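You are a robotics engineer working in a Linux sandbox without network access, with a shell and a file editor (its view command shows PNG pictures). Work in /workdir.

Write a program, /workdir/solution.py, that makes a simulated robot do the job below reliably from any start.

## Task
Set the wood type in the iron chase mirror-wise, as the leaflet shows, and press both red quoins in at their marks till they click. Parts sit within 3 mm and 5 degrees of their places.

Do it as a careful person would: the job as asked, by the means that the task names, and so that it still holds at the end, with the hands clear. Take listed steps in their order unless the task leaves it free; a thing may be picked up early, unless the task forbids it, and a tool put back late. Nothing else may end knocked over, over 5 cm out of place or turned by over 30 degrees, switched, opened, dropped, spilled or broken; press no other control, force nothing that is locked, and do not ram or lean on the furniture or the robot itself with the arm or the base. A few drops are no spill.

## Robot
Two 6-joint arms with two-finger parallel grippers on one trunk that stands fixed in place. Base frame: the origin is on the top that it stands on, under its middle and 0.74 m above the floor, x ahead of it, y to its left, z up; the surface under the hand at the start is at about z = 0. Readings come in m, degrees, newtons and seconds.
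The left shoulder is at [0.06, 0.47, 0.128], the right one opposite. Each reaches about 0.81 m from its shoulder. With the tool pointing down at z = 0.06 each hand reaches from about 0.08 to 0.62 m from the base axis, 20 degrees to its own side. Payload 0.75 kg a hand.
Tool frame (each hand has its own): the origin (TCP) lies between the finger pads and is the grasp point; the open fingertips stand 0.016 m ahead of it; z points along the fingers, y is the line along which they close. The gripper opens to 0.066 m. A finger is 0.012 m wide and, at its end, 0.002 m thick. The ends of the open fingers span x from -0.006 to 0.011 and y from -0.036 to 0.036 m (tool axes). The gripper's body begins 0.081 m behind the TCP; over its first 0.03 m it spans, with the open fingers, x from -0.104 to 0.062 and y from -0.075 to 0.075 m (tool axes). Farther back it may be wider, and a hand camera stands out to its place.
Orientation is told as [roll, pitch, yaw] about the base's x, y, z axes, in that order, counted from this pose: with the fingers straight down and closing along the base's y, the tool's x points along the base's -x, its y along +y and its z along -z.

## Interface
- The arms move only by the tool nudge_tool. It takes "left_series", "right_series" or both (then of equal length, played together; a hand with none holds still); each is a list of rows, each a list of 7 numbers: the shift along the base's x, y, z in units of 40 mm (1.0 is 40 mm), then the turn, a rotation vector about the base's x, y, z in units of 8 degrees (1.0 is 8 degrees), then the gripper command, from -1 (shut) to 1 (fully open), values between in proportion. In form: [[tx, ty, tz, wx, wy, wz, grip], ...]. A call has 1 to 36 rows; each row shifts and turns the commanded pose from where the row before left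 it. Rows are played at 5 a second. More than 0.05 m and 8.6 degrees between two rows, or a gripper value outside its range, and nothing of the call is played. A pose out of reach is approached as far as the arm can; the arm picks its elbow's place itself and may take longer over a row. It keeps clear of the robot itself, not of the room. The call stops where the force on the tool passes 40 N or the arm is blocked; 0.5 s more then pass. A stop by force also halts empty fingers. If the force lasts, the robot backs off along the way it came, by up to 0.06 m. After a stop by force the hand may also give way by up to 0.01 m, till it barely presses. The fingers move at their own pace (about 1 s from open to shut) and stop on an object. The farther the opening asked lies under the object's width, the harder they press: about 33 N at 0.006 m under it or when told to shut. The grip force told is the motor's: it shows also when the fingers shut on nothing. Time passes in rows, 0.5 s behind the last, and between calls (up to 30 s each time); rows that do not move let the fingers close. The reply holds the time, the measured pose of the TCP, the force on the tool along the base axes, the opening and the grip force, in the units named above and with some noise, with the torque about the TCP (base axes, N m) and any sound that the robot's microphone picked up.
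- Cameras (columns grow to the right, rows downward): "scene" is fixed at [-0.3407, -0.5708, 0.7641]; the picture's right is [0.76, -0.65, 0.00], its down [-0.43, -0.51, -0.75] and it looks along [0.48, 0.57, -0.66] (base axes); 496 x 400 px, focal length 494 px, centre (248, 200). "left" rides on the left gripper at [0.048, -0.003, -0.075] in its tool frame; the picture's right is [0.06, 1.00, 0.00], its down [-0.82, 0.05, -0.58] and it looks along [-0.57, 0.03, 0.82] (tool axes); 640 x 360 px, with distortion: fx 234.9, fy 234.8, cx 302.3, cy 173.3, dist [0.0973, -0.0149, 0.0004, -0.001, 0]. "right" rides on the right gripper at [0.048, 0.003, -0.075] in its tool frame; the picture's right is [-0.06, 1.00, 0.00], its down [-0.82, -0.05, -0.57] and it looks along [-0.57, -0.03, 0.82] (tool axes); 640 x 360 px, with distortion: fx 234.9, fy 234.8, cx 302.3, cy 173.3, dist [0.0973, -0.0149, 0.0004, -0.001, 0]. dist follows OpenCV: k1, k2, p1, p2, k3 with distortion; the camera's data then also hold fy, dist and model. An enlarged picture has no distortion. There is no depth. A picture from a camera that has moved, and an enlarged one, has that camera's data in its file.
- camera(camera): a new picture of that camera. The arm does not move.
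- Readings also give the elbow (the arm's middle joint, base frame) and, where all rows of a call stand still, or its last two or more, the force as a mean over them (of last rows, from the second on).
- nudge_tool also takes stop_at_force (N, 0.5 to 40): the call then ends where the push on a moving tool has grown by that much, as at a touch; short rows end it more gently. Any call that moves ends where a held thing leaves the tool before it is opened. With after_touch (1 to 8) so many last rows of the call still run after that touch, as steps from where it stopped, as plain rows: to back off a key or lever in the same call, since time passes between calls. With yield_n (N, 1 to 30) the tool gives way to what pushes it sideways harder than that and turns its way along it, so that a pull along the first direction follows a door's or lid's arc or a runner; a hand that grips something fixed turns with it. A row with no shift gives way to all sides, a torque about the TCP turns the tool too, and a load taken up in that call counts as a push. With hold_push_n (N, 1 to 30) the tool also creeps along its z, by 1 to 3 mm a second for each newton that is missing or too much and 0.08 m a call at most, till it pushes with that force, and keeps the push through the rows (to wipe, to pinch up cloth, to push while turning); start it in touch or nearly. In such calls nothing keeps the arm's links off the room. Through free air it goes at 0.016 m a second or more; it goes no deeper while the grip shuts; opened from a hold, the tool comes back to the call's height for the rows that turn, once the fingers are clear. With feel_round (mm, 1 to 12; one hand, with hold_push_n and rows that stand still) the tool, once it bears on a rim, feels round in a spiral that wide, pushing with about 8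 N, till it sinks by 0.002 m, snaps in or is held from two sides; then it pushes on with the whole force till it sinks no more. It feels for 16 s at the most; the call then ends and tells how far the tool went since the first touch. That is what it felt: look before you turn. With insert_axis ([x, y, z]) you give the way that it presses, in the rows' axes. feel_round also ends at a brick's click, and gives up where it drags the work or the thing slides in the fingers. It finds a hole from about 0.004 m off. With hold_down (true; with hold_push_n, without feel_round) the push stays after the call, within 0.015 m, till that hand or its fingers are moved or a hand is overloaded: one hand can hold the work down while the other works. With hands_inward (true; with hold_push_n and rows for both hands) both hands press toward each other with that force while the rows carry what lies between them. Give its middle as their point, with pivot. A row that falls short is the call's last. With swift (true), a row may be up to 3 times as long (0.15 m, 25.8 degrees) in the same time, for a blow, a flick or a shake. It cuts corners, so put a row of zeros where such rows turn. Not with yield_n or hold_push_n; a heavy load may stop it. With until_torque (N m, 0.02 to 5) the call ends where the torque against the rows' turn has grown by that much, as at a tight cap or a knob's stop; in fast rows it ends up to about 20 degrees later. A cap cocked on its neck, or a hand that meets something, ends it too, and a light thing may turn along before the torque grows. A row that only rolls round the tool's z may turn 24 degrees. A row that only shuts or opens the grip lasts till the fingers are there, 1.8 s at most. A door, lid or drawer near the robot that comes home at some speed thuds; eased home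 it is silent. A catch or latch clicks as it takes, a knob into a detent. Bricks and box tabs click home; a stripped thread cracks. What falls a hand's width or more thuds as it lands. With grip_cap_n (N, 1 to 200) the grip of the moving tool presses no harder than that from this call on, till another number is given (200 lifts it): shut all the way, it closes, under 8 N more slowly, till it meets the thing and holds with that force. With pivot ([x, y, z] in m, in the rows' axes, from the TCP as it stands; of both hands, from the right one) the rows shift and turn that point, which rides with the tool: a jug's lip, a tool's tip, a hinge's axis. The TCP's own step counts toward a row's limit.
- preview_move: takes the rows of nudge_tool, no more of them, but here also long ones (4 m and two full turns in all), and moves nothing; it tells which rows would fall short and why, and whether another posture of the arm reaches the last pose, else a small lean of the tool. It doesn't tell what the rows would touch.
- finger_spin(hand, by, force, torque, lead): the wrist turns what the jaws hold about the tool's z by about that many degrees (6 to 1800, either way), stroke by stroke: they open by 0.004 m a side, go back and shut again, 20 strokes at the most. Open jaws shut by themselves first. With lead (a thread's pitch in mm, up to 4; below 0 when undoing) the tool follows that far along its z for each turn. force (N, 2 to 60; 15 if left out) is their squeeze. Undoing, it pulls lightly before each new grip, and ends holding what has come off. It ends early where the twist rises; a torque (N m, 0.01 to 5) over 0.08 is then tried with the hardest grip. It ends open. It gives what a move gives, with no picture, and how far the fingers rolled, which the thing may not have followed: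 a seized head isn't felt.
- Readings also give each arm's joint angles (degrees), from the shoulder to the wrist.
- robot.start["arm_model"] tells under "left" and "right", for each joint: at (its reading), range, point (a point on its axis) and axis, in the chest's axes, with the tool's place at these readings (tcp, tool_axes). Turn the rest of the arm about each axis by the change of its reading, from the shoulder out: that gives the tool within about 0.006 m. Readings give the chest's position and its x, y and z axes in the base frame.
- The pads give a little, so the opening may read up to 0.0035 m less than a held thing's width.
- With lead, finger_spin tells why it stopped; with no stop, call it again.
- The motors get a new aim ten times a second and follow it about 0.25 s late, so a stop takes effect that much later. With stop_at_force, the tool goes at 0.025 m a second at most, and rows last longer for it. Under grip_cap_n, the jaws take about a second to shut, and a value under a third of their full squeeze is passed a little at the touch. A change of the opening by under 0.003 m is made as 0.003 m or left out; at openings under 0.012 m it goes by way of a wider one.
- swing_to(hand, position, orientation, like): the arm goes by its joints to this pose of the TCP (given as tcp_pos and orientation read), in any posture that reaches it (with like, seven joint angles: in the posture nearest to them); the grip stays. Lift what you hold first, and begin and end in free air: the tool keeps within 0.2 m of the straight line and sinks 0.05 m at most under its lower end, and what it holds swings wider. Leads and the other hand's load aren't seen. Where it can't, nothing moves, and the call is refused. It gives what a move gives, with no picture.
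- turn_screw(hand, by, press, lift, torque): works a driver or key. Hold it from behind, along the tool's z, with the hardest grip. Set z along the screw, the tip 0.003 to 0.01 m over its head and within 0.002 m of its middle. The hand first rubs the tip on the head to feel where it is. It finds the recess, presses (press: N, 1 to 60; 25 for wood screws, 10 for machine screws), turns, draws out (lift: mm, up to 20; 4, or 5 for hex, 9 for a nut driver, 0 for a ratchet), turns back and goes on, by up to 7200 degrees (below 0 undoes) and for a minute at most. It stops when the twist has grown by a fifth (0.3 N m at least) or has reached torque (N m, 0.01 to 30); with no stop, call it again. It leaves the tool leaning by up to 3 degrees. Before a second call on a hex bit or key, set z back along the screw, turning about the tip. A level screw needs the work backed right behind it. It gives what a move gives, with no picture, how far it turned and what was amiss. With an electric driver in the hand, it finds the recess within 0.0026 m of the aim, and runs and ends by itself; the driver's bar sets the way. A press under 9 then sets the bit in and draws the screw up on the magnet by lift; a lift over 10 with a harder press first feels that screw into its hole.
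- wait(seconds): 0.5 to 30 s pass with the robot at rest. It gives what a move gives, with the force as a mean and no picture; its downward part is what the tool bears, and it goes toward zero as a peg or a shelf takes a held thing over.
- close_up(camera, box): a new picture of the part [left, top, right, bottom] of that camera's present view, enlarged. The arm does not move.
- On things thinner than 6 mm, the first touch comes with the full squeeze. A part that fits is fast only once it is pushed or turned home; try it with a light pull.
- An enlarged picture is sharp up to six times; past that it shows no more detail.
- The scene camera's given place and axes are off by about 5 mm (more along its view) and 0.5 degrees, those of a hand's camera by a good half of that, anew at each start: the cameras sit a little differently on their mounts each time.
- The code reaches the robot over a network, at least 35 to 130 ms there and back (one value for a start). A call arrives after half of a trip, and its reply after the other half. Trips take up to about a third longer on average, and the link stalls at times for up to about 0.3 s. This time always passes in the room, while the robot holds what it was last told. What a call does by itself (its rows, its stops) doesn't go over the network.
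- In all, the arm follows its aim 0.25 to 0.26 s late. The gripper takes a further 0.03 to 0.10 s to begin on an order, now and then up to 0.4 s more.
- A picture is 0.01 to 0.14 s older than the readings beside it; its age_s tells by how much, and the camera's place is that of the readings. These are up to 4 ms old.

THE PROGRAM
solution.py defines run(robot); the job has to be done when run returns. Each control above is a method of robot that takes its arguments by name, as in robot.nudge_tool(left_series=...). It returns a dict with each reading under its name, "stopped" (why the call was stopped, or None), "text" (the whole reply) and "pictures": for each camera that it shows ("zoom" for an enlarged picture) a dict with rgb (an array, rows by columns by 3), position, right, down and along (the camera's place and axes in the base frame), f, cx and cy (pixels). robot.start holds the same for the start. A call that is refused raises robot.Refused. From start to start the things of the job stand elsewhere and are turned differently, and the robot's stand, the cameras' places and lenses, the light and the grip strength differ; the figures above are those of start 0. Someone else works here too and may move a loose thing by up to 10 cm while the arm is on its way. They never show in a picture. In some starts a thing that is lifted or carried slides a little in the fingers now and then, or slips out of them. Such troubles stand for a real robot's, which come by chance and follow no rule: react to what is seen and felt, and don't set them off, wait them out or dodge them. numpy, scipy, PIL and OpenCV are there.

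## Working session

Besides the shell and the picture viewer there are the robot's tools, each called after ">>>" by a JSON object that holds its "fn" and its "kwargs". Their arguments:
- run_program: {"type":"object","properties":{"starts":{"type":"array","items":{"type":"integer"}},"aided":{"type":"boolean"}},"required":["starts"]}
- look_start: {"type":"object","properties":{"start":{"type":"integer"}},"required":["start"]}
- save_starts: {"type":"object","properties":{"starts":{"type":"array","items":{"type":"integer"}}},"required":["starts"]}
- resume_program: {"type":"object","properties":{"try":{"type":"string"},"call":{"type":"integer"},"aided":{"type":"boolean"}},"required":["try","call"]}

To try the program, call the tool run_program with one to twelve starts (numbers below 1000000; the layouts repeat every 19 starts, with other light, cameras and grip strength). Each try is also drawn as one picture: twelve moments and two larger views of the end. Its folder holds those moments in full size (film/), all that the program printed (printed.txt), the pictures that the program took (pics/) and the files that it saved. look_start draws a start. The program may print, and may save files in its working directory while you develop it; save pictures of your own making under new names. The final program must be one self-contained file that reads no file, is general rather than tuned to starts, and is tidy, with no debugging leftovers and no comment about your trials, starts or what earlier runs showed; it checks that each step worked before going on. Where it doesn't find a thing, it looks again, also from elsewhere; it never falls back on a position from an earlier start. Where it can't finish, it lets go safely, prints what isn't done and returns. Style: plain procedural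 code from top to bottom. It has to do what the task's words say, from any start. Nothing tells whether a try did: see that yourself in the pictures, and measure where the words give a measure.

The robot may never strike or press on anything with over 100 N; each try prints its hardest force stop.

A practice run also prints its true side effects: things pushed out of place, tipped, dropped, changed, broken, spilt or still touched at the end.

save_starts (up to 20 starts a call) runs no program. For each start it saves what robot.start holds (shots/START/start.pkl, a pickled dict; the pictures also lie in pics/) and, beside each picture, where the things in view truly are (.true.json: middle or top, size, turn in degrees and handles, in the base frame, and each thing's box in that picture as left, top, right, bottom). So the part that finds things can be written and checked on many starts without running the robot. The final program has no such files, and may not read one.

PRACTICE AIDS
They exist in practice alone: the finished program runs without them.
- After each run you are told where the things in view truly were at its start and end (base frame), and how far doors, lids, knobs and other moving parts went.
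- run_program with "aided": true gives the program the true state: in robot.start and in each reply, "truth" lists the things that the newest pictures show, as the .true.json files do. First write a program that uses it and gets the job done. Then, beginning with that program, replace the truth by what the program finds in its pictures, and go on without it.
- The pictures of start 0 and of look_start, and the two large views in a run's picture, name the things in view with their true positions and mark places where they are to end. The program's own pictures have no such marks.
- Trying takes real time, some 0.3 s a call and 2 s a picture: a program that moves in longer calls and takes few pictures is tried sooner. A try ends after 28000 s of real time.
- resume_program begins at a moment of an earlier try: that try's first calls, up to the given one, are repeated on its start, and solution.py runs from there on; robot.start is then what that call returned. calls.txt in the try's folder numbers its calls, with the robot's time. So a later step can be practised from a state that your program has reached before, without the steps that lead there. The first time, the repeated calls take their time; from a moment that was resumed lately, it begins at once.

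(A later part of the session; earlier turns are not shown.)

```bash
cd /workdir; cat src/e_parts.py
```

```text
# ---------------------------------------------------------------- the parts

# Each letter's block width, then the loops of its raised face as seen from above, in tenths of a mm.
LETTERS = {
    '&': (35.7, '94 181 48 199 18 201 -12 199 -42 192 -60 184 -80 169 -98 139 -101 119 -100 99 -94 80 -78 55 '
                '-33 19 -62 -31 -87 -4 -118 19 -164 -29 -143 -46 -125 -63 -102 -100 -159 -197 -47 -198 -33 -177 '
                '-13 -189 15 -199 40 -202 70 -201 99 -194 134 -173 158 -136 165 -87 162 -57 150 -24 136 -3 117 14 '
                '91 31 122 89 128 118 121 152 110 169',
          '53 -34 62 -61 64 -96 61 -121 55 -134 38 -143 23 -144 5 -134 -2 -123',
          '10 145 22 138 23 127 16 103 0 75 -12 91 -16 106 -16 121 -12 136 0 145'),
    'E': (22.4, '98 200 98 -200 -98 -200 -98 -123 2 -123 2 -31 -88 -31 -88 46 2 46 2 122 -93 122 -93 200'),
    'I': (13.8, '55 200 55 -200 -55 -200 -55 200'),
    'K': (33.5, '153 200 153 -200 37 -200 37 -13 -28 -200 -153 -200 -74 18 -140 200 -20 200 37 43 37 200'),
    'N': (32.4, '-148 201 -30 201 -30 10 23 201 148 201 148 -201 30 -201 30 -3 -28 -201 -148 -201'),
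    'O': (30.9, '0 201 -42 199 -71 191 -99 178 -114 166 -127 150 -138 122 -141 87 -141 -87 -138 -122 -127 -150 '
                '-114 -166 -99 -178 -71 -191 -42 -199 0 -201 42 -199 71 -191 99 -178 114 -166 127 -150 138 -122 '
                '141 -87 141 87 138 122 127 150 114 166 99 178 71 191 42 199',
          '0 128 14 125 22 117 26 105 26 -105 22 -117 14 -125 0 -128 -14 -125 -22 -117 -26 -105 -26 105 -22 117 '
          '-14 125'),
    'P': (27.9, '125 201 125 -201 23 -201 23 -42 -35 -42 -60 -37 -83 -28 -102 -12 -116 14 -124 48 -126 83 -121 123 '
                '-113 147 -101 169 -82 185 -59 195 -20 201',
          '23 127 23 31 -3 33 -16 40 -20 49 -23 74 -21 104 -15 118 -8 124'),
    'R': (29.5, '134 201 134 -201 23 -201 23 -18 -1 -20 -11 -23 -18 -37 -18 -201 -125 -201 -125 -38 -121 -23 '
                '-110 -5 -91 9 -110 24 -120 35 -128 53 -133 93 -130 123 -125 148 -117 166 -108 178 -91 190 -63 199 '
                '-38 201',
          '23 126 23 53 -9 54 -17 59 -24 73 -25 98 -21 118 -12 126'),
    'S': (26.3, '20 201 -15 200 -40 197 -76 181 -88 171 -101 150 -110 126 -114 84 -17 84 -17 113 -8 125 1 128 11 127 '
                '20 123 25 114 23 99 13 83 -68 16 -93 -9 -109 -34 -116 -58 -118 -83 -114 -118 -102 -156 -75 -185 '
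                '-52 -195 -33 -200 17 -200 52 -194 75 -184 100 -160 112 -133 116 -113 117 -50 23 -50 22 -106 18 -120 '
                '10 -126 -5 -128 -14 -125 -23 -108 -22 -88 -13 -59 8 -37 85 26 108 58 116 87 116 117 104 155 95 167 '
                '77 184 45 197'),
    'T': (24.8, '-110 201 110 201 110 124 50 124 50 -201 -50 -201 -50 124 -110 124')}
BEVEL, TYPE_LENGTH, SHOULDER, TYPE_HEIGHT = 0.6, 42.0, 20.0, 23.0


def new_kind(name, colour, size, solids, marks, half_turns, bevel=BEVEL):
    """A kind of part; it looks the same after a half turn about each of the given axes."""
    half = np.array(size) / 2
    middle = shift(z=half[2])
    outline = rect(-half[0], half[0], -half[1], half[1])
    return new_model(solids, marks, bevel, colour == 'grey', name=name, colour=colour, size=np.array(size),
                     middle=middle, box=prism(outline, 0, size[2])[0],
                     corners=np.array([(x, y, z) for x, y in outline for z in (0, size[2])]),
                     turns=[np.eye(4)] + [middle @ turn(axis * np.pi) @ inv(middle) for axis in half_turns])


def plain_kind(name, colour, width, length, height):
    solid, edges = prism(rect(-width / 2, width / 2, -length / 2, length / 2), 0, height)
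    return new_kind(name, colour, (width, length, height), [solid], marks_on(np.concatenate(edges), 1), (Z, X, Y),
                    0.28 if colour == 'grey' else BEVEL)


def letter_kind(letter):
    width, *loops = LETTERS[letter]
    loops = [np.array(loop.split(), float).reshape(-1, 2) / 10 for loop in loops]
    face = np.concatenate([prism(loop, 0, TYPE_HEIGHT + BEVEL)[1][0] for loop in loops])
    face[:, 2] = Z
    hull = cv2.approxPolyDP(cv2.convexHull(loops[0].astype(np.float32)), 0.3, True)[:, 0]
    body = plain_kind(letter, 'wood', width, TYPE_LENGTH, SHOULDER)
    return new_kind('letter ' + letter, 'wood', (width, TYPE_LENGTH, TYPE_HEIGHT),
                    body.solids + [prism(hull, SHOULDER, TYPE_HEIGHT)[0]], np.r_[body.marks, marks_on(face, 1)],
                    [Z] * (letter in 'IO'))


def quoin_kind():
    profile = [(-6.4, 0), (6.4, 0), (8, 6), (8, 21), (7, 22), (-7, 22), (-8, 21), (-8, 6)]
    solid, edges = prism(profile, -22, 22, turn(X * np.pi / 2))
    return new_kind('quoin', 'red', (16, 44, 22), [solid], marks_on(np.concatenate(edges), 1), [Z], 0)


TYPE = {letter: letter_kind(letter) for letter in LETTERS}
WIDE, NARROW = (plain_kind(name + ' spacer', 'grey', width, TYPE_LENGTH, 16)
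                for name, width in (('wide', 25.5), ('narrow', 16.3)))
THIN, THICK = (plain_kind(name + ' reglet', 'wood', 171.8, width, 16)
               for name, width in (('thin', 8.4), ('thick', 12.6)))
QUOIN = quoin_kind()
KINDS = [*TYPE.values(), WIDE, NARROW, THIN, THICK, QUOIN]

# The rows of the forme from left to right, as the leaflet shows them from above.
FIRST_ROW = [TYPE['&'], WIDE, *(TYPE[letter] for letter in 'STOP')]
SECOND_ROW = [NARROW, *(TYPE[letter] for letter in 'STNIRP')]


def middle_of(kind, pose):
    return (pose @ kind.middle)[:3, 3]


def grounded(kind, pose, level=0):
    """The pose moved up or down till the part touches this level."""
    return shift(z=level - apply(pose, kind.corners)[:, 2].min()) @ pose


def ways_to_lie(kind, tumbled):
    """The part standing on the origin: upright, and on those other faces that come into question."""
    turns = [0 * Y] + [Y * np.pi / 2] * (tumbled or kind is QUOIN)
    if tumbled:
        turns += [X * np.pi / 2] + [Y * np.pi] * (len(kind.turns) < 4)
        turns += [-Y * np.pi / 2, -X * np.pi / 2] * (len(kind.turns) < 2)
    return [grounded(kind, turn(vector) @ inv(kind.middle)) for vector in turns]


def looseness(kind, pose, level, height, tilt, yaw):
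    """How far a part's pose may be off, told in the base's axes about the part's middle."""
    return carried(inv(pose) @ shift(*middle_of(kind, pose)), sigmas(level, level, height, tilt, tilt, yaw))


def fit_part(view, kind, guess, spread, others=(), reach=3.0):
    """Fits a part, seeking its edges up to reach (mm) from where they are guessed."""
    scale = view.focal[0] / np.linalg.norm(middle_of(kind, guess) - view.camera[:3, 3])
    found = fit(view, kind, guess, spread, np.geomspace(max(4, reach * scale), max(2, 0.6 * scale), 4).round(), others)
    found.kind = kind
    return found


# ---------------------------------------------------------------- what else stands on the table

def column(radius, low, high, T):
    angles = np.arange(8) * np.pi / 4
    return prism(np.c_[np.cos(angles), np.sin(angles)] * radius * 1.05, low, high, T)[0]


def leaflet_model():
    sheet = turn(Y * 30 * DEG) @ turn(-Y * np.pi / 2) @ turn(-Z * np.pi / 2)
    edges = np.concatenate([prism(outline, -1, 0, sheet)[1][0] for outline in (
        rect(-210, 210, 0, 297), [(-196, 26), (-83, 13), (-74, 87), (-185, 99)],
        [(-61, 38), (54, 26), (61, 100), (-53, 112)], rect(73, 196, 22, 106))])
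    tent = prism([(0, 0), (297, 0), (148, 257)], -222, 222, turn(X * np.pi / 2))[0]
    return new_model([], marks_on(edges, 4), tent=tent)


LEAFLET = leaflet_model()
TRUNK = [column(43, 0, 50, np.eye(4)), column(24, 0, 500, shift(z=24) @ turn(-Y * 14 * DEG))] + [
    column(radius, 0, height, shift(60, y)) for y in (470, -470) for radius, height in ((96, 22), (62, 170))]


def grown(solids, margin):
    return [solid + (0, 0, 0, margin) for solid in solids]


def find_leaflet(job):
    """Seeks the leaflet behind the chase; where the views do not agree on it, all that ground is kept clear."""
    def support(pose):
        return sum(merit(fit(view, LEAFLET, pose, sigmas(3, 3, 1.5, 0.3, 0.5, 0.7), (6, 4, 2))) for view in views)

    guess = upright(job.chase[0, 3] + 240, job.chase[1, 3] / 2, 0, 0)
    views = sorted(job.views, key=lambda view: -len(visible_marks(view, LEAFLET, guess)))[:10]
    best = max((search(view, LEAFLET, guess, sigmas(16, 50, 1.5, 0.2, 0.5, 6), 8).pose for view in views), key=support)
    job.leaflet = (moved(best, LEAFLET.tent) if support(best) > 100
                   else prism(rect(-10, 300, -300, 300), 0, 260, guess)[0])


def solids_of(parts):
    return [moved(part.pose, part.kind.box) for part in parts]


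def part_points(kind):
    x, y = (np.linspace(-size / 2, size / 2, int(size / 12) + 2) for size in kind.size[:2])
    return np.stack(np.meshgrid(x, y, (0, kind.size[2])), -1).reshape(-1, 3)


def overlap(part, other):
    """Whether two parts would take up the same room."""
    return any((apply(inv(b.pose) @ a.pose, a.kind.middle[:3, 3] + (part_points(a.kind) - a.kind.middle[:3, 3])
                      * (1 - 6 / a.kind.size)) @ b.kind.box[:, :3].T < b.kind.box[:, 3]).all(1).any()
               for a, b in ((part, other), (other, part)))


def fixtures(job):
    return TRUNK + [job.leaflet] + [moved(job.chase, solid) for solid in CHASE.solids]


# ---------------------------------------------------------------- finding the parts

PLANE = 12          # the height at which pictures are laid flat, above what the parts lie on


def bare(view, points, solids):
    """Which of these points the view shows with none of the solids before or behind them."""
    eye = view.camera[:3, 3]
    return ~hidden(eye + (points - eye) * (eye[2] / (eye[2] - points[:, 2:])), eye, solids)


def patches(view, known, level):
    """What a view shows on this level that is neither bare ground nor one of the known solids."""
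    eye = view.camera[:3, 3]
    box = (max(eye[0] - 260, -34), min(eye[0] + 260, 620), max(eye[1] - 260, -620), min(eye[1] + 260, 620))
    image, seen = from_above(view, box, level + PLANE, 1)
    if seen.sum() < 5000:
        return []
    inner = cv2.erode(seen.astype(np.uint8), np.ones((9, 9))) > 0
    image = np.log(image + 8)
    image -= np.median(image[seen], axis=0)
    light = image.mean(2)
    warmth = image[..., 0] - image[..., 2]
    ground = cv2.medianBlur(np.clip(np.where(seen, light, 0) * 100 + 128, 0, 255).astype(np.uint8), 71) / 100 - 1.28
    masks = {'warm': seen & (warmth > 0.26) & (light > -1.7),
             'grey': cv2.erode(np.uint8(seen & (abs(warmth) < 0.13) & (light > ground + 0.12)), np.ones((7, 7))) > 0}
    result = []
    for colour, mask in masks.items():
        points = np.c_[box[0] + columns, box[2] + rows, np.full(len(rows), level + PLANE)]
        free = bare(view, points, known)
        mask[rows[~free], columns[~free]] = False
        count, labels = cv2.connectedComponents(cv2.dilate(mask.astype(np.uint8), np.ones((9, 9))))
        for label in range(1, count):
            own = free & (labels[rows, columns] == label)
            if own.sum() < 60 or np.ptp(points[own], axis=0).max() > (100 if colour == 'grey' else 260):
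                continue
            red, green, blue = image[rows[own], columns[own]].mean(0)
            cut = (~inner[labels == label]).mean()
            result.append(Record(view=view, points=points[own], size=own.sum(),
                                 colour=colour if colour == 'grey' else 'red' if red + blue > 2 * green + 0.35 else 'wood',
                                 rank=np.hypot(*(points[own].mean(0) - eye)[:2]) + 150 * (cut > 0) + 400 * cut
                                 + 1000 * (colour == 'grey')))
    return result


def match(view, kinds, points, level, fallen, others):
    """Fits of those kinds and poses of a part, lying on this level, that suit the picture round the given points.

    The fallen kind may lie on any of its faces.
    """
    eye, middle = view.camera[:3, 3], np.round(points.mean(0))
    spots = cv2.convexHull(np.round((points - middle)[:, :2] / 2).clip(-99, 99).astype(np.int32) + 100)
    spots = 2 * (np.argwhere(cv2.fillConvexPoly(np.zeros((200, 200), np.uint8), spots, 1))[:, ::-1] - 100)
    size = abs(spots).max() + 110
    image, seen = from_above(view, (middle[0] - size, middle[0] + size, middle[1] - size, middle[1] + size),
                             level + PLANE, 1)
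    maps = np.where(seen, edge_maps(image, 2.5) - 0.4, 0)
    guesses = []
    for kind in kinds:
        sparse = Record(**{**vars(kind), 'marks': kind.marks[::3]})
        for rest in ways_to_lie(kind, kind is fallen):
            tries = []
            for yaw in np.arange(0, 2 * np.pi, 6 / kind.size.max()):
                T = upright(middle[0], middle[1], level, yaw) @ rest
                marks = visible_marks(view, sparse, T)
                ends = apply(T, np.stack([marks[:, 0], marks[:, 0] + marks[:, 1]])) - eye
                flat = (eye + ends * (level + PLANE - eye[2]) / ends[..., 2:] - middle)[..., :2]
                u, v = (np.round(flat[0]).astype(int) + spots[:, None] + size).clip(0, 2 * size - 1).transpose(2, 0, 1)
                scores = maps[direction_index((flat[1] - flat[0])[:, ::-1] * (1, -1)), v, u].sum(1)
                tries.append((scores.max(), yaw, shift(*spots[scores.argmax()]) @ T))
            _, yaw, _ = best = max(tries, key=lambda one: one[0])
            reverse = max((one for one in tries if np.cos(one[1] - yaw) < 0), key=lambda one: one[0])
            guesses += [(score, kind, T) for score, _, T in (best, reverse)]
    guesses.sort(key=lambda guess: -guess[0])
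    return sorted((fit_part(view, kind, T, looseness(kind, T, 2.5, 2, 0.5, 4), others)
                   for rank, (_, kind, T) in enumerate(guesses) if rank < 10 or kind is fallen), key=merit)


def convincing(view, found):
    """Whether a fit lies on enough edges and, for a spacer, on a light grey face."""
    if found.share < 0.55 or found.hits < 1.2 * found.kind.size[:2].sum():
        return False
    if found.kind.colour != 'grey':
        return True
    middle = middle_of(found.kind, found.pose)
    face, table = (np.log(np.median(image[seen], axis=0) + 8) if seen.any() else np.zeros(3) for image, seen in (
        from_above(view, (middle[0] - half, middle[0] + half, middle[1] - half, middle[1] + half),
                   apply(found.pose, found.kind.corners)[:, 2].max(), half / 12) for half in (6, 60)))
    return (face - table).mean() > 0.05 and np.ptp(face - table) < 0.13


def recognise(job, views, points, kinds, level, fallen):
    """The part that best explains what several views show at one spot, or None."""
    others = solids_of(job.parts)
    best, rivals = Record(merit=0), {}
    for guess in [found for view in views[:2] for found in match(view, kinds, points, level, fallen, others)[-4:]]:
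        kind, pose = guess.kind, grounded(guess.kind, guess.pose, level)
        fits = [fit_part(view, kind, pose, looseness(kind, pose, 2.5, 1.5, 0.5, 2), others, 4) for view in views]
        total = sum(map(merit, fits))
        rivals[kind.name] = max(total, rivals.get(kind.name, total))
        good = [found for view, found in zip(views, fits) if convincing(view, found)]
        if good and total > best.merit:
            part = Record(kind=kind, pose=grounded(kind, good[0].pose, level), sure=False, barred=False, slot=None,
                          merit=total, rivals=rivals)
            best = best if any(overlap(part, other) for other in job.parts) else part
    return best if best.merit > 0 else None


def find_parts(job, views, fallen=None, level=0):
    """Adds the parts, not yet known, that these views show on the table; or a fallen one on the chase's floor."""
    known = [moved(job.chase, solid) for solid in SURROUNDS] if level else grown(fixtures(job), 9)
    waiting = sorted((patch for view in views for patch in patches(view, known, level)
                      if not level or patch.colour == fallen.colour), key=lambda patch: patch.rank)
    while True:
        for patch in waiting:
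            patch.points = patch.points[bare(patch.view, patch.points, grown(solids_of(job.parts), 7))]
        waiting = [patch for patch in waiting if len(patch.points) >= max(60, 0.25 * patch.size)]
        if not waiting:
            return
        first = waiting[0]
        alike = [first] + [patch for patch in waiting[1:] if patch.colour == first.colour
                           and np.linalg.norm(patch.points - first.points.mean(0), axis=1).min() < 14][:2]
        points = np.concatenate([patch.points for patch in alike])
        long = np.ptp(points, axis=0).max() > 60
        kinds = [kind for kind in KINDS if kind.colour == first.colour and (long or kind.size[0] < 60)]
        part = recognise(job, [patch.view for patch in alike], points, [fallen] if level else kinds, level, fallen)
        if part:
            job.parts.append(part)
        else:
            for patch in alike[:2]:
                patch.points = patch.points[:0]
```

```bash
cd /workdir; cat src/f_plan.py src/g_hand.py
```

```text
# ---------------------------------------------------------------- planning

HOVER = 45          # how far above its grip the hand comes and goes
FINGER_POINTS = np.array([(x, y, z) for z in (0, 5, 10, 16, 23, 32, 45, 60)
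                          for x in np.linspace(-5 - 0.36 * z, 5 + 0.2 * z, 3) for y in (0.1 * z, 2 + 0.45 * z)]
                         + [(27, 24, 61), (-32, 36, 75), (18, 30, 84)])
BODY_POINTS = np.array([(x, y * side, z) for side in (1, -1) for x, y, z in (
    (62, 21, 79), (75, 21, 98), (75, 21, 140), (25, 75, 97), (-35, 75, 97), (25, 75, 130), (-35, 75, 130),
    (-72, 45, 97), (-108, 18, 97), (-108, 18, 135), (30, 35, 190), (-30, 35, 190), (30, 30, 250), (-30, 30, 250))])


def hand_points(opening):
    finger = FINGER_POINTS + Y * opening / 2
    return np.r_[finger, finger * (1, -1, 1), BODY_POINTS]


def stacked(solids):
    return np.array([np.resize(solid, (10, 4)) for solid in solids])


def clearance(points, solids):
    """For each point, how far it is from the nearest of the stacked solids at least."""
    return (solids[..., :3] @ points.T - solids[..., 3:]).max(1).min(0)


def room_without(job, part):
    """The solids that the hand has to keep off while it deals with this part."""
    return stacked(solids_of(other for other in job.parts if other is not part) + grown([job.leaflet], 8)
                   + [moved(job.chase, solid) for solid in CHASE.solids] + grown(TRUNK, 10))


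def hand_room(hand, opening, room):
    points = apply(hand, hand_points(opening))
    body = len(BODY_POINTS)
    gaps = clearance(points, room)
    return min(gaps[:-body].min(), gaps[-body:].min() - 7, points[-body:, 2].min() - 7)


def trunk_room(hand, opening):
    return clearance(apply(hand, hand_points(opening)), stacked(TRUNK)).min()


def awkwardness(arm, hand):
    """How badly a pose suits the arm; infinite where it is out of reach."""
    q = joints_to(arm, shift(z=HOVER) @ hand)
    if np.any((q < LOWEST + 4 * DEG) | (q > HIGHEST - 5 * DEG)):
        return np.inf
    _, _, elbow, _, pitch, roll = q / DEG
    excess = np.array([(55 - elbow) / 12, (35 - pitch) / 12, (pitch - 105) / 8, (abs(roll) - 145) / 12,
                       tilt_of(hand) / DEG / 22])
    return (excess.clip(0) ** 2).sum()


def cost_at(arm, hand, opening, room):
    cost = awkwardness(arm, hand)
    if cost == np.inf:
        return cost
    gap = hand_room(hand, opening, room)
    return cost + (max(0, 11 - gap) / 4) ** 2 if gap > 1 else np.inf


def route(job, arm, goal):
    """The stops of a way through free air to the goal, drawn in and lifted as far as need be."""
    room = room_without(job, arm.load and arm.load.part)

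    def gap(hand):
        gaps = [hand_room(hand, arm.opening if arm.load is None else arm.width, room)]
        if arm.load:
            points = apply(hand @ inv(arm.load.grip), part_points(arm.load.part.kind))
            gaps += [clearance(points, room).min(), points[:, 2].min()]
        return min(gaps)

    def drawn_in(hand, reach, lift):
        line = (hand[:3, 3] - arm.shoulder) * (1, 1, 0)
        radius = np.linalg.norm(line)
        return shift(*line * (np.clip(radius, 240, reach) / radius - 1) + Z * lift) @ hand

    enough = min(9, gap(arm.hand) - 1, gap(goal) - 1)
    best = (-np.inf, [goal])
    for detour in (None, (480, 25), (400, 25), (320, 25), (400, 80), (280, 80)):
        stops = [drawn_in(hand, *detour) for hand in (arm.hand, goal) if detour] + [goal]
        if all(within_reach(arm, stop) for stop in stops):
            hands = [hand_at(arm, q) for start, end in zip([arm.hand] + stops, stops)
                     for q in path(arm, start, end, 70)]
            least = min(gap(hand) if trunk_room(hand, arm.width) > 30 or apart(hand, goal)[0] < 90
                        or apart(hand, arm.hand)[0] < 90 else 0 for hand in hands)
            if least >= enough:
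                return stops
            best = max(best, (least, stops), key=lambda one: one[0])
    return best[1]


def travel(job, arm, goal):
    for other in job.arms:
        if other is not arm and apart(other.hand, station(other, *REST))[0] > 30:
            for stop in route(job, other, station(other, *REST)):
                move(other, stop, 200)
    for stop in route(job, arm, goal):
        move(arm, stop, 120 if arm.load else 200)


def allowed(arm, hand, opening):
    """Whether the robot, which keeps clear of itself, lets the hand go there."""
    if trunk_room(hand, opening) > 40:
        return True
    line = (hand[:3, 3] - arm.shoulder) * (1, 1, 0)
    stops = [shift(*line * (300 / np.linalg.norm(line) - 1) + Z * 90) @ hand, shift(z=HOVER) @ hand, hand]
    aims = [tool_at(arm, q) for start, end in zip([arm.hand] + stops, stops) for q in path(arm, start, end, 500)]
    rows = [row[:6] + [2 * opening / OPEN - 1] for row in rows_for(arm, aims, 10)]
    return 'short' not in arm.robot.preview_move(**{arm.name + '_series': rows})['text']


def span(kind, grip):
    """The part's width between the jaws."""
    return abs(grip[:3, 1]) @ kind.size


def open_for(kind, grip):
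    return min(span(kind, grip) + 14, OPEN)


def setting_grips(kind):
    """The grips (the hand in the part's frame) with which a part can go into the chase."""
    height = 14 if kind is QUOIN else 11 if kind is THICK else kind.size[2] / 2 - 0.5
    leans = (0, 10, -10) + (20, -20) * (kind is not QUOIN and kind is not THICK)
    return [shift(z=height + 0.04 * abs(lean)) @ turn(Z * yaw) @ turn(Y * lean * DEG)
            for yaw in (0, np.pi) for lean in leans]


def moving_grips(kind, pose, depth):
    """The grips, this far below its top at the most, with which a part can be lifted from wherever it lies."""
    grips = []
    up = pose[2, :3]
    for jaws in np.r_[np.eye(3), -np.eye(3)]:
        if abs(jaws) @ kind.size < 50 and abs(jaws @ up) < 0.6:
            level = np.eye(4)
            level[:3, 0] = np.cross(jaws, up) / np.linalg.norm(np.cross(jaws, up))
            level[:3, 1:3] = np.c_[jaws, np.cross(level[:3, 0], jaws)]
            half = abs(level[:3, 2]) @ kind.size / 2
            level[:3, 3] = kind.middle[:3, 3] + level[:3, 2] * max(half - depth, 7.5 - half, 0)
            grips += [level @ turn(Y * lean * DEG) for lean in (0, 15, -15, -27, 38, -36, 47)]
    return grips


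def uprightness(kind, pose):
    """The part's pose, told in that one of its like-looking ways which stands most upright."""
    return max((pose @ half for half in kind.turns), key=lambda T: round(T[2, 2], 3))


def free_rests(job, kind, room, count, up):
    """Poses on free table in which a part could be put down, each with a cost for being cramped.

    The part either keeps this one of its directions up, or is turned a quarter toward upright.
    """
    faces = [turn(axis * np.pi / 2) for axis in (0 * X, X, -X, Y, -Y, 2 * Y)]
    now = max(faces, key=lambda face: face[2, :3] @ up)
    faces = [grounded(kind, face @ inv(kind.middle)) for face in faces
             if face is now or 0.5 < face[2, 2] - now[2, 2] < 1.5]
    points = part_points(kind)
    for _ in range(12 * count):
        x, y, yaw = job.dice.uniform(30, 480), job.dice.normal(0, 170), job.dice.uniform(-np.pi, np.pi)
        pose = upright(x, y, 0, yaw) @ faces[job.dice.integers(len(faces))]
        corners = apply(pose, points)
        gap = clearance(corners, room).min()
        if gap > 12 and corners[:, 0].min() > 0 and abs(y) < 450:
            yield pose, (max(0, 28 - gap) / 10) ** 2
            count -= 1
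            if not count:
                return


def endings_for(job, kind, place):
    """The arms and grips that can hold a part at this place in the chase, the best first."""
    outside = stacked(grown([job.leaflet], 15) + grown(TRUNK, 32))
    endings = []
    for arm in job.arms:
        for grip in setting_grips(kind):
            hand = job.chase @ place @ grip
            cost = cost_at(arm, hand, span(kind, grip) + 5, outside) + awkwardness(arm, hand)
            endings += [(cost, arm, grip, half) for half in kind.turns[:2]]
    return sorted(endings, key=lambda ending: ending[0])


def plan(job, part, place):
    """The next step for a part: an arm, a grip, and a pose on the table unless it goes straight to its place."""
    kind = part.kind
    part.pose = uprightness(kind, part.pose)
    room = room_without(job, part)
    endings = endings_for(job, kind, place)

    def straight_in(pose, ask):
        best = Record(cost=np.inf)
        for cost, arm, grip, half in endings if pose[2, 2] > 0.98 else ():
            if cost < best.cost:
                hand, opening = pose @ half @ grip, open_for(kind, grip)
                cost += cost_at(arm, hand, opening, room)
                if cost < best.cost and (allowed(arm, hand, opening) if ask else trunk_room(hand, opening) > 32):
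                    best = Record(cost=cost, arm=arm, grip=grip, opening=opening, half=half, rest=None)
        return best

    def outlook(pose):
        if pose[2, 2] > 0.98:
            return min(straight_in(pose, False).cost, 25 + abs(pose[1, 3]) / 40)
        righting = [cost_at(arm, pose @ grip, open_for(kind, grip), room) for grip in moving_grips(kind, pose, 13)
                    if tilt_of(grip) < tilt_of(pose) - 25 * DEG for arm in job.arms]
        return 32 - 20 * pose[2, 2] + min(righting + [18])

    best = straight_in(part.pose, True)
    if best.cost < 6:
        return best
    for spare, depth, brush in ((14, 13, 0), (7, 8, 0), (5, 7, 2)):
        picks = [(cost_at(arm, part.pose @ grip, span(kind, grip) + spare, room - (0, 0, 0, brush)), arm, grip)
                 for arm in job.arms for grip in moving_grips(kind, part.pose, depth)]
        picks = [(cost, arm, grip) for cost, arm, grip in sorted(picks, key=lambda pick: pick[0])
                 if cost < np.inf and allowed(arm, part.pose @ grip, span(kind, grip) + spare)]
        rests = [(cramp + 5 + outlook(pose), pose)
                 for pose, cramp in free_rests(job, kind, room, 400 * bool(picks), part.pose[2, :3])]
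        for ahead, pose in sorted(rests, key=lambda rest: rest[0]):
            for cost, arm, grip in picks:
                if cost + ahead >= best.cost:
                    break
                put = way_down(arm, kind, grip, pose, room)
                if cost + ahead + put.cost < best.cost:
                    best = Record(cost=cost + ahead + put.cost, arm=arm, grip=grip, opening=span(kind, grip) + spare,
                                  half=np.eye(4), rest=put)
        if best.cost < np.inf:
            return best
    part.barred = True
    raise Trouble('no hand can get at the %s' % kind.name)


def way_down(arm, kind, grip, pose, room):
    """How to let go of a part so that it comes to lie in this pose; it may tip the last few degrees."""
    best = Record(cost=np.inf)
    lean = np.arctan2(-(pose @ grip)[2, 0], (pose @ grip)[2, 2]) / DEG
    if abs((pose @ grip)[2, 1]) > 0.1:
        return best
    for tip in (0, 8, 15) if abs(lean) > 30 else (0,):
        if -40 < lean - tip * np.sign(lean) < 52:
            release = grounded(kind, pose @ grip @ turn(-Y * tip * np.sign(lean) * DEG) @ inv(grip))
            hand, opening = release @ grip, open_for(kind, grip)
            cost = cost_at(arm, hand, opening, room) + (tip / 10) ** 2
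            if cost < best.cost and trunk_room(hand, opening) > 32:
                best = Record(cost=cost, pose=pose, release=release)
    return best


# ---------------------------------------------------------------- handling

def around(kind, pose, margin):
    return apply(pose, kind.corners + margin * np.sign(kind.corners - kind.middle[:3, 3]) * (1, 1, 0.3))


def in_the_way(job, part):
    """The solids that may hide a part."""
    return solids_of(other for other in job.parts if other is not part) + [moved(job.chase, solid)
                                                                          for solid in CHASE.solids]


def nearest_like(kind, pose, expected):
    return min((pose @ half for half in kind.turns), key=lambda T: apart(T, expected)[1])


def lose(job, part):
    """Notes that a part has gone from its place, so that it is sought round there."""
    job.parts = [other for other in job.parts if other is not part]
    job.lost.append(Record(kind=part.kind, spot=middle_of(part.kind, part.pose)))
    if part.slot:
        part.slot.part = None


def identify(job, arm, part):
    """Makes sure, from close by, what the part is and how it lies; returns its pose as this arm sees it."""
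    find_parts(job, [look(arm)])
    kind, level = part.kind, apply(part.pose, part.kind.corners)[:, 2].min()
    view, others = look(arm, around(kind, part.pose, 16)), in_the_way(job, part)
    found = fit_part(view, kind, part.pose, looseness(kind, part.pose, 3, 2.5, 0.6, 3), others, 4)
    if not part.sure or found.share < 0.7:
        fallen = kind if kind is QUOIN or part.pose[2, 2] < 0.9 or part.sure else None
        kinds = [other for other in KINDS if other.colour == kind.colour and (other.size[0] > 60) == (kind.size[0] > 60)
                 and (other is kind or part.pose[2, 2] > 0.9)]
        points = middle_of(kind, part.pose) + [x * part.pose[:3, 0] * max(1, kind.size[0] / 40) + y * part.pose[:3, 1]
                                               + z * part.pose[:3, 2] for x in (-9, 9) for y in (-9, 9) for z in (-9, 9)]
        found = max(match(view, kinds, points, level, fallen, others) + [found], key=merit)
    note('identify', part, found, view)
    if found.share < 0.55 or found.hits < min(1.2 * found.kind.size[:2].sum(), 120):
        lose(job, part)
        raise Trouble('the %s is not where it was' % kind.name)
    seen = nearest_like(found.kind, found.pose, part.pose)
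    distance, angle = apart(seen @ found.kind.middle, part.pose @ kind.middle)
    part.kind, part.pose, part.sure = found.kind, grounded(found.kind, seen, level), True
    job.parts = [other for other in job.parts if other is part or other.slot or not overlap(part, other)]
    if found.kind is not kind or distance > 9 or angle > 8 * DEG:
        raise Trouble('the %s lies otherwise than thought' % found.kind.name)
    return seen


def check_grip(job, arm):
    """Measures how the held part sits between the fingers; tells whether it could be made out."""
    kind, grip = arm.load.part.kind, arm.load.grip
    if arm.width < span(kind, grip) - 4:
        raise Trouble('the %s has slipped out' % kind.name)
    long = kind.size[0] > 60
    view = look(arm, None if long else around(kind, arm.hand @ inv(grip), 8))
    spread = carried(grip, sigmas(1.5, 0.4, 0.15 if long else 1.5, 0.6, 1.5, 0.6))
    found = fit_part(view, kind, view.hand @ inv(grip), spread, reach=2.5)
    if found.share < 0.72:
        starts = [view.hand @ shift(x, 0, z) @ turn(Y * pitch * DEG) @ inv(grip)
                  for x in (-4, 0, 4) for z in ((0,) if long else (0, -4)) for pitch in range(-24, 25, 8)]
        other = max((fit_part(view, kind, T, 1.5 * spread) for T in starts), key=merit)
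        found = other if merit(other) > merit(found) + 15 else found
    note('grip', arm.load.part, found, view)
    if found.share > 0.45:
        arm.load.grip = inv(found.pose) @ view.hand
    return found.share > 0.45


def pick_up(job, part, step):
    kind, arm, grip = part.kind, step.arm, step.grip
    arm.opening = OPEN
    hover = shift(z=HOVER) @ part.pose @ grip
    lookout = shift(z=20) @ hover @ shift(x=50)
    long = kind.size[0] > 60 and cost_at(arm, shift(z=-30) @ lookout, OPEN, room_without(job, part)) < 30
    travel(job, arm, lookout if long else hover)
    count = len(job.parts)
    seen = identify(job, arm, part)
    if len(job.parts) > count and hand_room(seen @ grip, step.opening, room_without(job, part)) < 1:
        raise Trouble('something has come to lie beside the %s' % kind.name)
    arm.opening = step.opening
    move(arm, shift(z=20) @ seen @ grip, 80)
    view = look(arm, around(kind, seen, 7) if kind.size[0] < 60 else None)
    found = fit_part(view, kind, seen, looseness(kind, seen, 1, 1, 0.3, 0.5), in_the_way(job, part), 2.5)
    note('second', part, found, view)
    if found.share < 0.45:
        raise Trouble('the %s is no longer below the hand' % kind.name)
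    settle(arm, found.pose @ grip, 1.3, 50)
    grip = inv(found.pose) @ arm.hand
    set_jaws(arm, 0)
    if abs(arm.width + 1 - span(kind, grip)) > 3:
        raise Trouble('the jaws have missed the %s' % kind.name)
    square = max(np.r_[np.eye(3), -np.eye(3)], key=lambda axis: axis @ grip[:3, 1])
    grip[:3, :3] = turn(np.cross(grip[:3, 1], square))[:3, :3] @ grip[:3, :3]
    grip[:3, 3] -= square * (square @ (grip - kind.middle)[:3, 3])
    arm.load = Record(part=part, grip=grip)
    move(arm, shift(z=HOVER) @ arm.hand, 60)
    check_grip(job, arm)


def let_go(arm, pose, gap):
    """Stops pressing, opens the jaws by this gap and rises from the part, which is left in this pose."""
    part = arm.load.part
    ease_off(arm, 1.5)
    opening = max(span(part.kind, arm.load.grip) + gap, 12.5)
    part.pose, arm.load = pose, None
    set_jaws(arm, opening)
    move(arm, shift(z=HOVER) @ arm.hand, 40)


def put_down(job, arm, rest):
    part = arm.load.part
    travel(job, arm, shift(z=HOVER) @ rest.release @ arm.load.grip)
    part.pose = arm.hand @ inv(arm.load.grip)
    find_parts(job, [look(arm)])
    if clearance(apply(rest.pose, part_points(part.kind)), room_without(job, part)).min() < 8:
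        raise Trouble('the place for the %s is taken' % part.kind.name)
    check_grip(job, arm)
    hand = rest.release @ arm.load.grip
    move(arm, shift(z=6) @ hand, 60)
    move(arm, shift(z=-1.5) @ hand, 20, (0, 0, -1.5))
    let_go(arm, shift(*(arm.hand - hand)[:2, 3]) @ rest.pose, 12)
```

```bash
cd /workdir; cat src/h_set.py src/i_run.py
```

```text
# ---------------------------------------------------------------- work in the chase

def see_chase(job, view):
    """The chase's pose as this view shows it, which takes up what error is left in the arm's readings."""
    if view.arm.load:
        view.arm.load.part.pose = view.hand @ inv(view.arm.load.grip)
    spread = carried(inv(job.chase) @ view.hand, sigmas(2.5, 2.5, 2.5, 0.6, 0.6, 0.6))
    found = fit(view, CHASE, job.chase, spread, (12, 6, 3, 2), solids_of(job.parts))
    note('chase', None, found, view)
    return found.pose if found.share > 0.4 else job.chase


def standing(kind, place):
    """A place in the chase, set right for a part that stands flat on its floor and between its walls."""
    return upright(place[0, 3], place[1, 3] * (kind.size[0] < 60), 0, heading(place))


def measure(job, view, chase, part, guesses):
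    """Finds a part standing on the chase's floor near one of these places; tells whether it is there."""
    kind = part.kind
    others = [moved(chase @ inv(job.chase), solid) for solid in in_the_way(job, part)]
    found = max((fit_part(view, kind, chase @ guess, looseness(kind, guess, 1.5, 0.4, 0.4, 1.5), others, 2)
                 for guess in guesses), key=merit)
    place = inv(chase) @ found.pose
    note('place', part, found, view, place)
    if found.share < 0.55 or place[2, 3] > 2.5 or tilt_of(place) > 3 * DEG:
        return False
    part.pose = job.chase @ standing(kind, place)
    return True


def place_of(job, part):
    return inv(job.chase) @ part.pose


def shortfall(job, slot):
    """How far the slot's part has yet to go toward the far wall."""
    return (slot.home - place_of(job, slot.part))[0, 3]


def measure_close(job, arm, part):
    """Measures a part in the chase from right above it."""
    place = place_of(job, part)
    chase = see_chase(job, look(arm))
    view = look(arm, around(part.kind, chase @ place, 10) if part.kind.size[0] < 60 else None)
    return (measure(job, view, chase, part, [shift(x) @ place for x in (0, -3, 3)])
            or measure(job, view, chase, part, [shift(x, y) @ place @ turn(Z * yaw * DEG * 42 / part.kind.size.max())
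                                                for x in (-8, -4, 0, 4) for y in (-6, -2, 2) for yaw in (-10, 0, 10)]))


def inspect(job, slots):
    """Measures where the parts of these slots lie, from above and if need be from close by."""
    if not slots:
        return
    x = np.mean([slot.home[0, 3] for slot in slots])
    room = room_without(job, None)
    hands = [job.chase @ shift(x, 0, 125) @ turn(X * lean * DEG) @ turn(Z * np.pi) for lean in (0, 12, -12)]
    _, arm, hand = min(((cost_at(arm, shift(z=-HOVER) @ hand, OPEN, room) + 0.1 * k, arm, hand)
                        for arm in job.arms for k, hand in enumerate(hands)), key=lambda way: way[0])
    arm.opening = OPEN
    travel(job, arm, hand)
    view = look(arm, apply(job.chase, [(x - 65, -112, WALL), (x - 65, 112, WALL), (x + 65, 0, WALL)]))
    chase = see_chase(job, view)
    for slot in slots:
        part = slot.part
        guesses = [shift(x) @ place_of(job, part) for x in np.arange(shortfall(job, slot), -slot.short - 9, -3)]
        if not measure(job, view, chase, part, guesses):
            _, arm, grip, _ = endings_for(job, part.kind, place_of(job, part))[0]
            arm.opening = OPEN
            travel(job, arm, shift(z=HOVER) @ part.pose @ grip)
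            if not measure_close(job, arm, part):
                lose(job, part)


def way_in(job, slot):
    """The pose in which a slot's part is set down, and how far to the right of it it first comes down."""
    def corners(slots):
        return np.concatenate([apply(place_of(job, other.part), other.kind.corners) for other in slots if other.part])

    start, gap = shift(x=-slot.short) @ slot.home, slot.gap
    if slot.kind is THIN:
        start[0, 3] = corners(slot.after)[:, 0].min() - slot.short - THIN.size[1] / 2
    elif slot.after:
        gap += np.clip(apply(start, slot.kind.corners)[:, 1].max() - corners(slot.after)[:, 1].min(), 0, 12)
    return start, gap


def press_part(arm, chase, pose, force):
    """Brings the held part to a pose in the chase and presses; gives the pose that it has got to."""
    move(arm, chase @ pose @ arm.load.grip, 20, chase[:3, :3] @ force)
    return inv(chase) @ arm.hand @ inv(arm.load.grip)


def set_down(job, arm, slot):
    """Brings the held part down on the chase's floor, against what lies to its left."""
    start, gap = way_in(job, slot)
    left = apply(start, slot.kind.corners)[:, 1].max()
    tilted = shift(y=left) @ turn(-X * slot.tilt) @ shift(y=-left) @ start
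    for _ in range(3):
        travel(job, arm, job.chase @ shift(0, -gap, 35) @ tilted @ arm.load.grip)
        if not check_grip(job, arm):
            raise Trouble('the %s cannot be made out in the hand' % slot.kind.name)
        chase = see_chase(job, look(arm))
        settle(arm, chase @ shift(0, -gap, 19 if slot.tilt else 24) @ tilted @ arm.load.grip)
        low, weight = shift(0, -gap, slot.low) @ tilted, 2 * bool(slot.tilt)
        if slot.tilt:
            place = press_part(arm, chase, shift(z=6) @ low, (0, 0, 0))
            trace('near', inv(tilted) @ place)
            place = press_part(arm, chase, low, (slot.lean, 0, -weight))
        else:
            settle(arm, chase @ low @ arm.load.grip, 1.2, 40)
            place = inv(chase) @ arm.hand @ inv(arm.load.grip)
        trace('low', inv(tilted) @ place)
        aside = 0.5
        for force in (4.5, 7, 10):
            for pose in [shift(z=slot.low) @ tilted] * (force < 5) + [start]:
                down = 3 if pose is start else weight
                place = press_part(arm, chase, shift(y=aside) @ pose, (slot.lean, force, -down))
                aside = np.clip(place[1, 3] - pose[1, 3], -3, 7)
                trace('down' if pose is start else 'left', inv(start) @ place)
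            if place[2, 3] < 4.5:
                return chase
        move(arm, arm.hand, 30, (0, 0, 0))
        move(arm, shift(z=30) @ arm.hand, 30)
    raise Trouble('the %s does not go down into its place' % slot.kind.name)


def press_home(arm):
    """Presses the held quoin down, harder and harder, till it clicks."""
    for force in (7, 11, 15, 19, 23, 26, 29, 32):
        before = len(arm.sounds)
        move(arm, arm.hand, 20, -force * Z)
        trace('press %d' % force, inv(job_chase(arm)) @ arm.hand @ inv(arm.load.grip), arm)
        if 'snap' in arm.sounds[before:]:
            return
    raise Trouble('the quoin does not click')


def insert(job, arm, slot):
    part = arm.load.part
    chase = set_down(job, arm, slot)
    place = standing(part.kind, inv(chase) @ arm.hand @ inv(arm.load.grip))
    if part.kind is QUOIN:
        press_home(arm)
        place = nearest_like(QUOIN, slot.home, place)
    before = len(arm.sounds)
    let_go(arm, job.chase @ place, 4)
    set_jaws(arm, OPEN)
    if 'pop' in arm.sounds[before:]:
        raise Trouble('the quoin has come loose again')
    if part.kind is not QUOIN and not measure_close(job, arm, part):
        lose(job, part)
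        raise Trouble('the %s is not where it was set down' % part.kind.name)
    slot.part, part.slot = part, slot


def push_home(job, slots):
    """Pushes parts toward the far wall with the tips of the shut fingers, leaning so that they lie flat on them."""
    fingers = [turn(-Y * 24 * DEG) @ shift(x=-2) @ turn(Z * yaw) for yaw in (np.pi / 2, -np.pi / 2)]
    outside = stacked(grown([job.leaflet], 15) + grown(TRUNK, 25))
    forme = np.concatenate([apply(place_of(job, part), part_points(part.kind)) for part in job.parts if part.slot])
    lanes = [np.clip(place_of(job, slot.part)[1, 3], 13 - BREADTH, BREADTH - 13) for slot in slots]
    behind = [shift(forme[abs(forme[:, 1] - y) < 10, 0].min() - 5, y) for y in lanes]
    _, arm, tips = min(((sum(cost_at(arm, job.chase @ spot @ tips, 0, outside) for spot in behind), arm, tips)
                        for arm in job.arms for tips in fingers), key=lambda way: way[0])
    arm.opening = OPEN
    travel(job, arm, job.chase @ shift(z=50) @ behind[len(slots) // 2] @ tips)
    chase = see_chase(job, look(arm))
    set_jaws(arm, 0)
    for slot, spot in zip(slots, behind):
        first, last = (12.5, 8.5) if slot.kind is THICK else (6, 5.5)
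        home = shift(slot.home[0, 3] - slot.kind.size[1] / 2, spot[1, 3], last)
        move(arm, chase @ shift(z=30) @ spot @ tips, 60)
        settle(arm, chase @ shift(z=first) @ spot @ tips, 2, 40)
        move(arm, chase @ home @ tips, 20, chase[:3, 0] * 5.5)
        trace('push ' + slot.kind.name, inv(home) @ inv(chase) @ arm.hand @ inv(tips))
        move(arm, shift(*chase[:3, :3] @ (-5, 0, 1)) @ arm.hand, 30, (0, 0, 0))
        trace('back', inv(home) @ inv(chase) @ arm.hand @ inv(tips))
        move(arm, shift(*chase[:3, :3] @ (-6, 0, 22)) @ arm.hand, 50)
    move(arm, shift(z=30) @ arm.hand, 60)


# ---------------------------------------------------------------- the job

def new_slot(kind, home, after, short, low, tilt=0, gap=3.5, lean=0):
    """Where a part belongs in the chase, and how it goes in after those of the given slots.

    It comes down this much short of its place and a gap to the right of it, till its left end is this
    low over the floor. Tilted (degrees), it rests with its right end on the rim while it slides left.
    It leans (N) on what lies beyond it.
    """
    return Record(kind=kind, home=home, after=after, short=short, low=low, tilt=tilt * DEG, gap=gap, lean=lean,
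                  part=None, tries=0)


def new_row(kinds, far, short):
    left, slots = BREADTH, []
    for kind in kinds:
        home = upright(far - TYPE_LENGTH / 2, left - 0.25 - kind.size[0] / 2, 0, -np.pi / 2)
        slots.append(new_slot(kind, home, slots[-1:], short, 14 if len(slots) == len(kinds) - 1 else 2.5))
        left -= kind.size[0] + 0.25
    return slots


def new_stages():
    """The slots in the leaflet's order, in groups that are filled and then pushed home together."""
    first, thin, second, thick, quoins = DEPTH - np.cumsum([0, TYPE_LENGTH, THIN.size[1], TYPE_LENGTH, THICK.size[1]])
    row = new_row(FIRST_ROW, first, 6.5)
    groups = (row + [new_slot(THIN, upright((thin + second) / 2, 0, 0, -np.pi / 2), row, 9, 0, 3.3, 6)],
              new_row(SECOND_ROW, second, 9),
              [new_slot(THICK, upright((thick + quoins) / 2, 0, 0, -np.pi / 2), [], 6.3, 0, 3.3, 6, 1)],
              [new_slot(QUOIN, shift((quoins - DEPTH) / 2, y), [], 0, 2, 6.5, 3.5, 1) for y in (MARK, -MARK)])
    return [Record(slots=slots, pushes=3, measured=True) for slots in groups]


def look_round(job, spot):
    """Wide views of the table round this spot."""
    arm = min(job.arms, key=lambda arm: np.linalg.norm((spot - arm.shoulder)[:2]))
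    line = spot - arm.shoulder
    bearing, radius = -arm.side * np.arctan2(line[1], line[0]) / DEG, np.hypot(*line[:2])
    views = []
    for roll, aside, short in ((0, 0, 0), (90, 0, 0), (-90, 0, 0), (0, 0, 90), (45, -70, -30), (-45, 70, -30)):
        distance = np.clip(radius - short, 190, 480)
        hand = station(arm, bearing + aside / distance / DEG, distance, 170, roll)
        if cost_at(arm, shift(z=-HOVER) @ hand, OPEN, room_without(job, None)) < 20 and trunk_room(hand, OPEN) > 40:
            arm.opening = OPEN
            travel(job, arm, hand)
            views.append(look(arm))
    return views


def choose(job, slot):
    """A loose part that is of the slot's kind, or else the likeliest to be; looks for more where there is none."""
    kind = slot.kind
    while job.lost:
        lost = job.lost.pop()
        views = look_round(job, lost.spot)
        for level in (0, FLOOR):
            find_parts(job, views, lost.kind, level)
    while True:
        loose = [part for part in job.parts if not (part.slot or part.barred) and part.kind.colour == kind.colour]
        fitting = [part for part in loose if part.kind is kind]
        if fitting:
            return min(fitting, key=lambda part: apart(part.pose, job.chase @ slot.home)[0])
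        doubtful = [part for part in loose if not part.sure and part.rivals.get(kind.name, 0) > 0.6 * part.merit]
        if doubtful:
            part = max(doubtful, key=lambda part: part.rivals[kind.name] / part.merit)
            part.kind = kind
            return part
        if not job.surveys:
            raise Trouble('the %s is nowhere to be seen' % kind.name)
        aside = job.surveys.pop()
        for arm in job.arms:
            arm.opening = OPEN
            travel(job, arm, station(arm, *REST))
            find_parts(job, survey(arm, aside), kind)


def recover(job):
    """Leaves both hands empty and in free air."""
    for arm in job.arms:
        load = arm.load
        if load and arm.width < span(load.part.kind, load.grip) - 4:
            load.part.pose, arm.load = arm.hand @ inv(load.grip), None
            lose(job, load.part)
        if arm.load is None and 1 < arm.width < 50 and arm.opening == 0:
            set_jaws(arm, arm.width + 6)
        if arm.hand[2, 3] < 55:
            move(arm, shift(z=60 - arm.hand[2, 3]) @ arm.hand, 40)
        if arm.load:
            kind, room = load.part.kind, room_without(job, load.part)
            rests = [way_down(arm, kind, load.grip, pose, room) for pose, _ in
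                     free_rests(job, kind, room, 400, load.grip[:3, 2])]
            rest = min(rests, key=lambda rest: rest.cost)
            if rest.cost == np.inf:
                raise Trouble('there is no room to put the %s down' % kind.name)
            put_down(job, arm, rest)


def stands_ready(job, part, slot):
    """Whether a loose part already stands in the chase as it would after being set down there."""
    place = nearest_like(part.kind, place_of(job, part), slot.home)
    x, y, z = (place - slot.home)[:3, 3]
    return -slot.short - 9 < x < 3 and abs(y) < 10 and abs(z) < 3 and apart(place, slot.home)[1] < 10 * DEG


def fill(job, slot):
    """Brings a part for this slot one step nearer to it."""
    part = choose(job, slot)
    if part.kind is not QUOIN and stands_ready(job, part, slot):
        part.pose = job.chase @ standing(part.kind, nearest_like(part.kind, place_of(job, part), slot.home))
        slot.part, part.slot = part, slot
        inspect(job, [slot])
        return
    step = plan(job, part, way_in(job, slot)[0])
    tell(part, step)
    part.pose = part.pose @ step.half
    pick_up(job, part, step)
    if step.rest:
        put_down(job, step.arm, step.rest)
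    else:
        insert(job, step.arm, slot)


def next_step(job):
    """Does the first thing that is missing; tells whether there was any that is still worth trying."""
    for stage in job.stages:
        for slot in stage.slots:
            if slot.part is None:
                slot.tries += 1
                if slot.tries <= 12:
                    fill(job, slot)
                return slot.tries <= 12
        if not stage.measured:
            inspect(job, stage.slots)
            stage.measured = True
            return True
        short = [slot for slot in stage.slots if slot.kind is not QUOIN and shortfall(job, slot) > 2]
        if short and stage.pushes:
            stage.measured, stage.pushes = False, stage.pushes - 1
            push_home(job, stage.slots[-1:] if stage.slots[-1].kind is THIN else short)
            for slot in short:
                slot.part.pose = shift(*job.chase[:3, 0] * shortfall(job, slot)) @ slot.part.pose
            return True
    return False


def get_bearings(job):
    """Finds the chase, the leaflet and the parts, and how the cameras and the joints err."""
    for arm in job.arms:
        calibrate_camera(arm)
    for aside in (0, 8, -8):
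        for arm in job.arms:
            job.views += survey(arm, aside)
        if find_chase(job):
            break
    else:
        raise Trouble('the chase is not to be seen')
    for arm in job.arms:
        calibrate_arm(job, arm)
    find_leaflet(job)
    find_parts(job, job.views)


def set_forme(job):
    """Works on while there is something to do; after any trouble it empties its hands and takes stock anew."""
    for _ in range(120):
        try:
            recover(job)
            if not next_step(job):
                return
        except Trouble as trouble:
            job.trouble = trouble


def wind_up(job):
    """Empties the hands, takes a last look at the forme and draws the arms back."""
    for _ in range(3):
        try:
            recover(job)
            for stage in job.stages:
                inspect(job, [slot for slot in stage.slots if slot.part and slot.kind.size[1] == TYPE_LENGTH])
            for arm in job.arms:
                travel(job, arm, station(arm, *REST))
            return
        except Trouble as trouble:
            job.trouble = trouble


def faults(job):
    """What the forme still lacks."""
    result = []
    for slot in (slot for stage in job.stages for slot in stage.slots):
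        distance, angle = apart(place_of(job, slot.part), slot.home) if slot.part else (np.inf, 0)
        if distance > 3 or angle > 5 * DEG:
            result.append('the %s is not in its place' % slot.kind.name)
    locked = job.sounds.count('snap') - job.sounds.count('pop')
    return result + ['%d of the 2 quoins clicked home' % locked] * (locked < 2)


def run(robot):
    sounds = []
    job = Record(arms=[new_arm(robot, 'left', 1, sounds), new_arm(robot, 'right', -1, sounds)], sounds=sounds,
                 views=[], sightings=[], parts=[], lost=[], stages=new_stages(), surveys=[-5, 5],
                 dice=np.random.default_rng(0), trouble=None)
    for _ in range(3):
        try:
            get_bearings(job)
            break
        except Trouble as trouble:
            job.trouble = trouble
    else:
        print('Not done, no part is set: %s.' % job.trouble)
        return
    set_forme(job)
    wind_up(job)
    if faults(job):
        print('Not done: %s. The last trouble: %s.' % ('; '.join(faults(job)), job.trouble))
    else:
        print('The forme is set, and both quoins have clicked home.')
```

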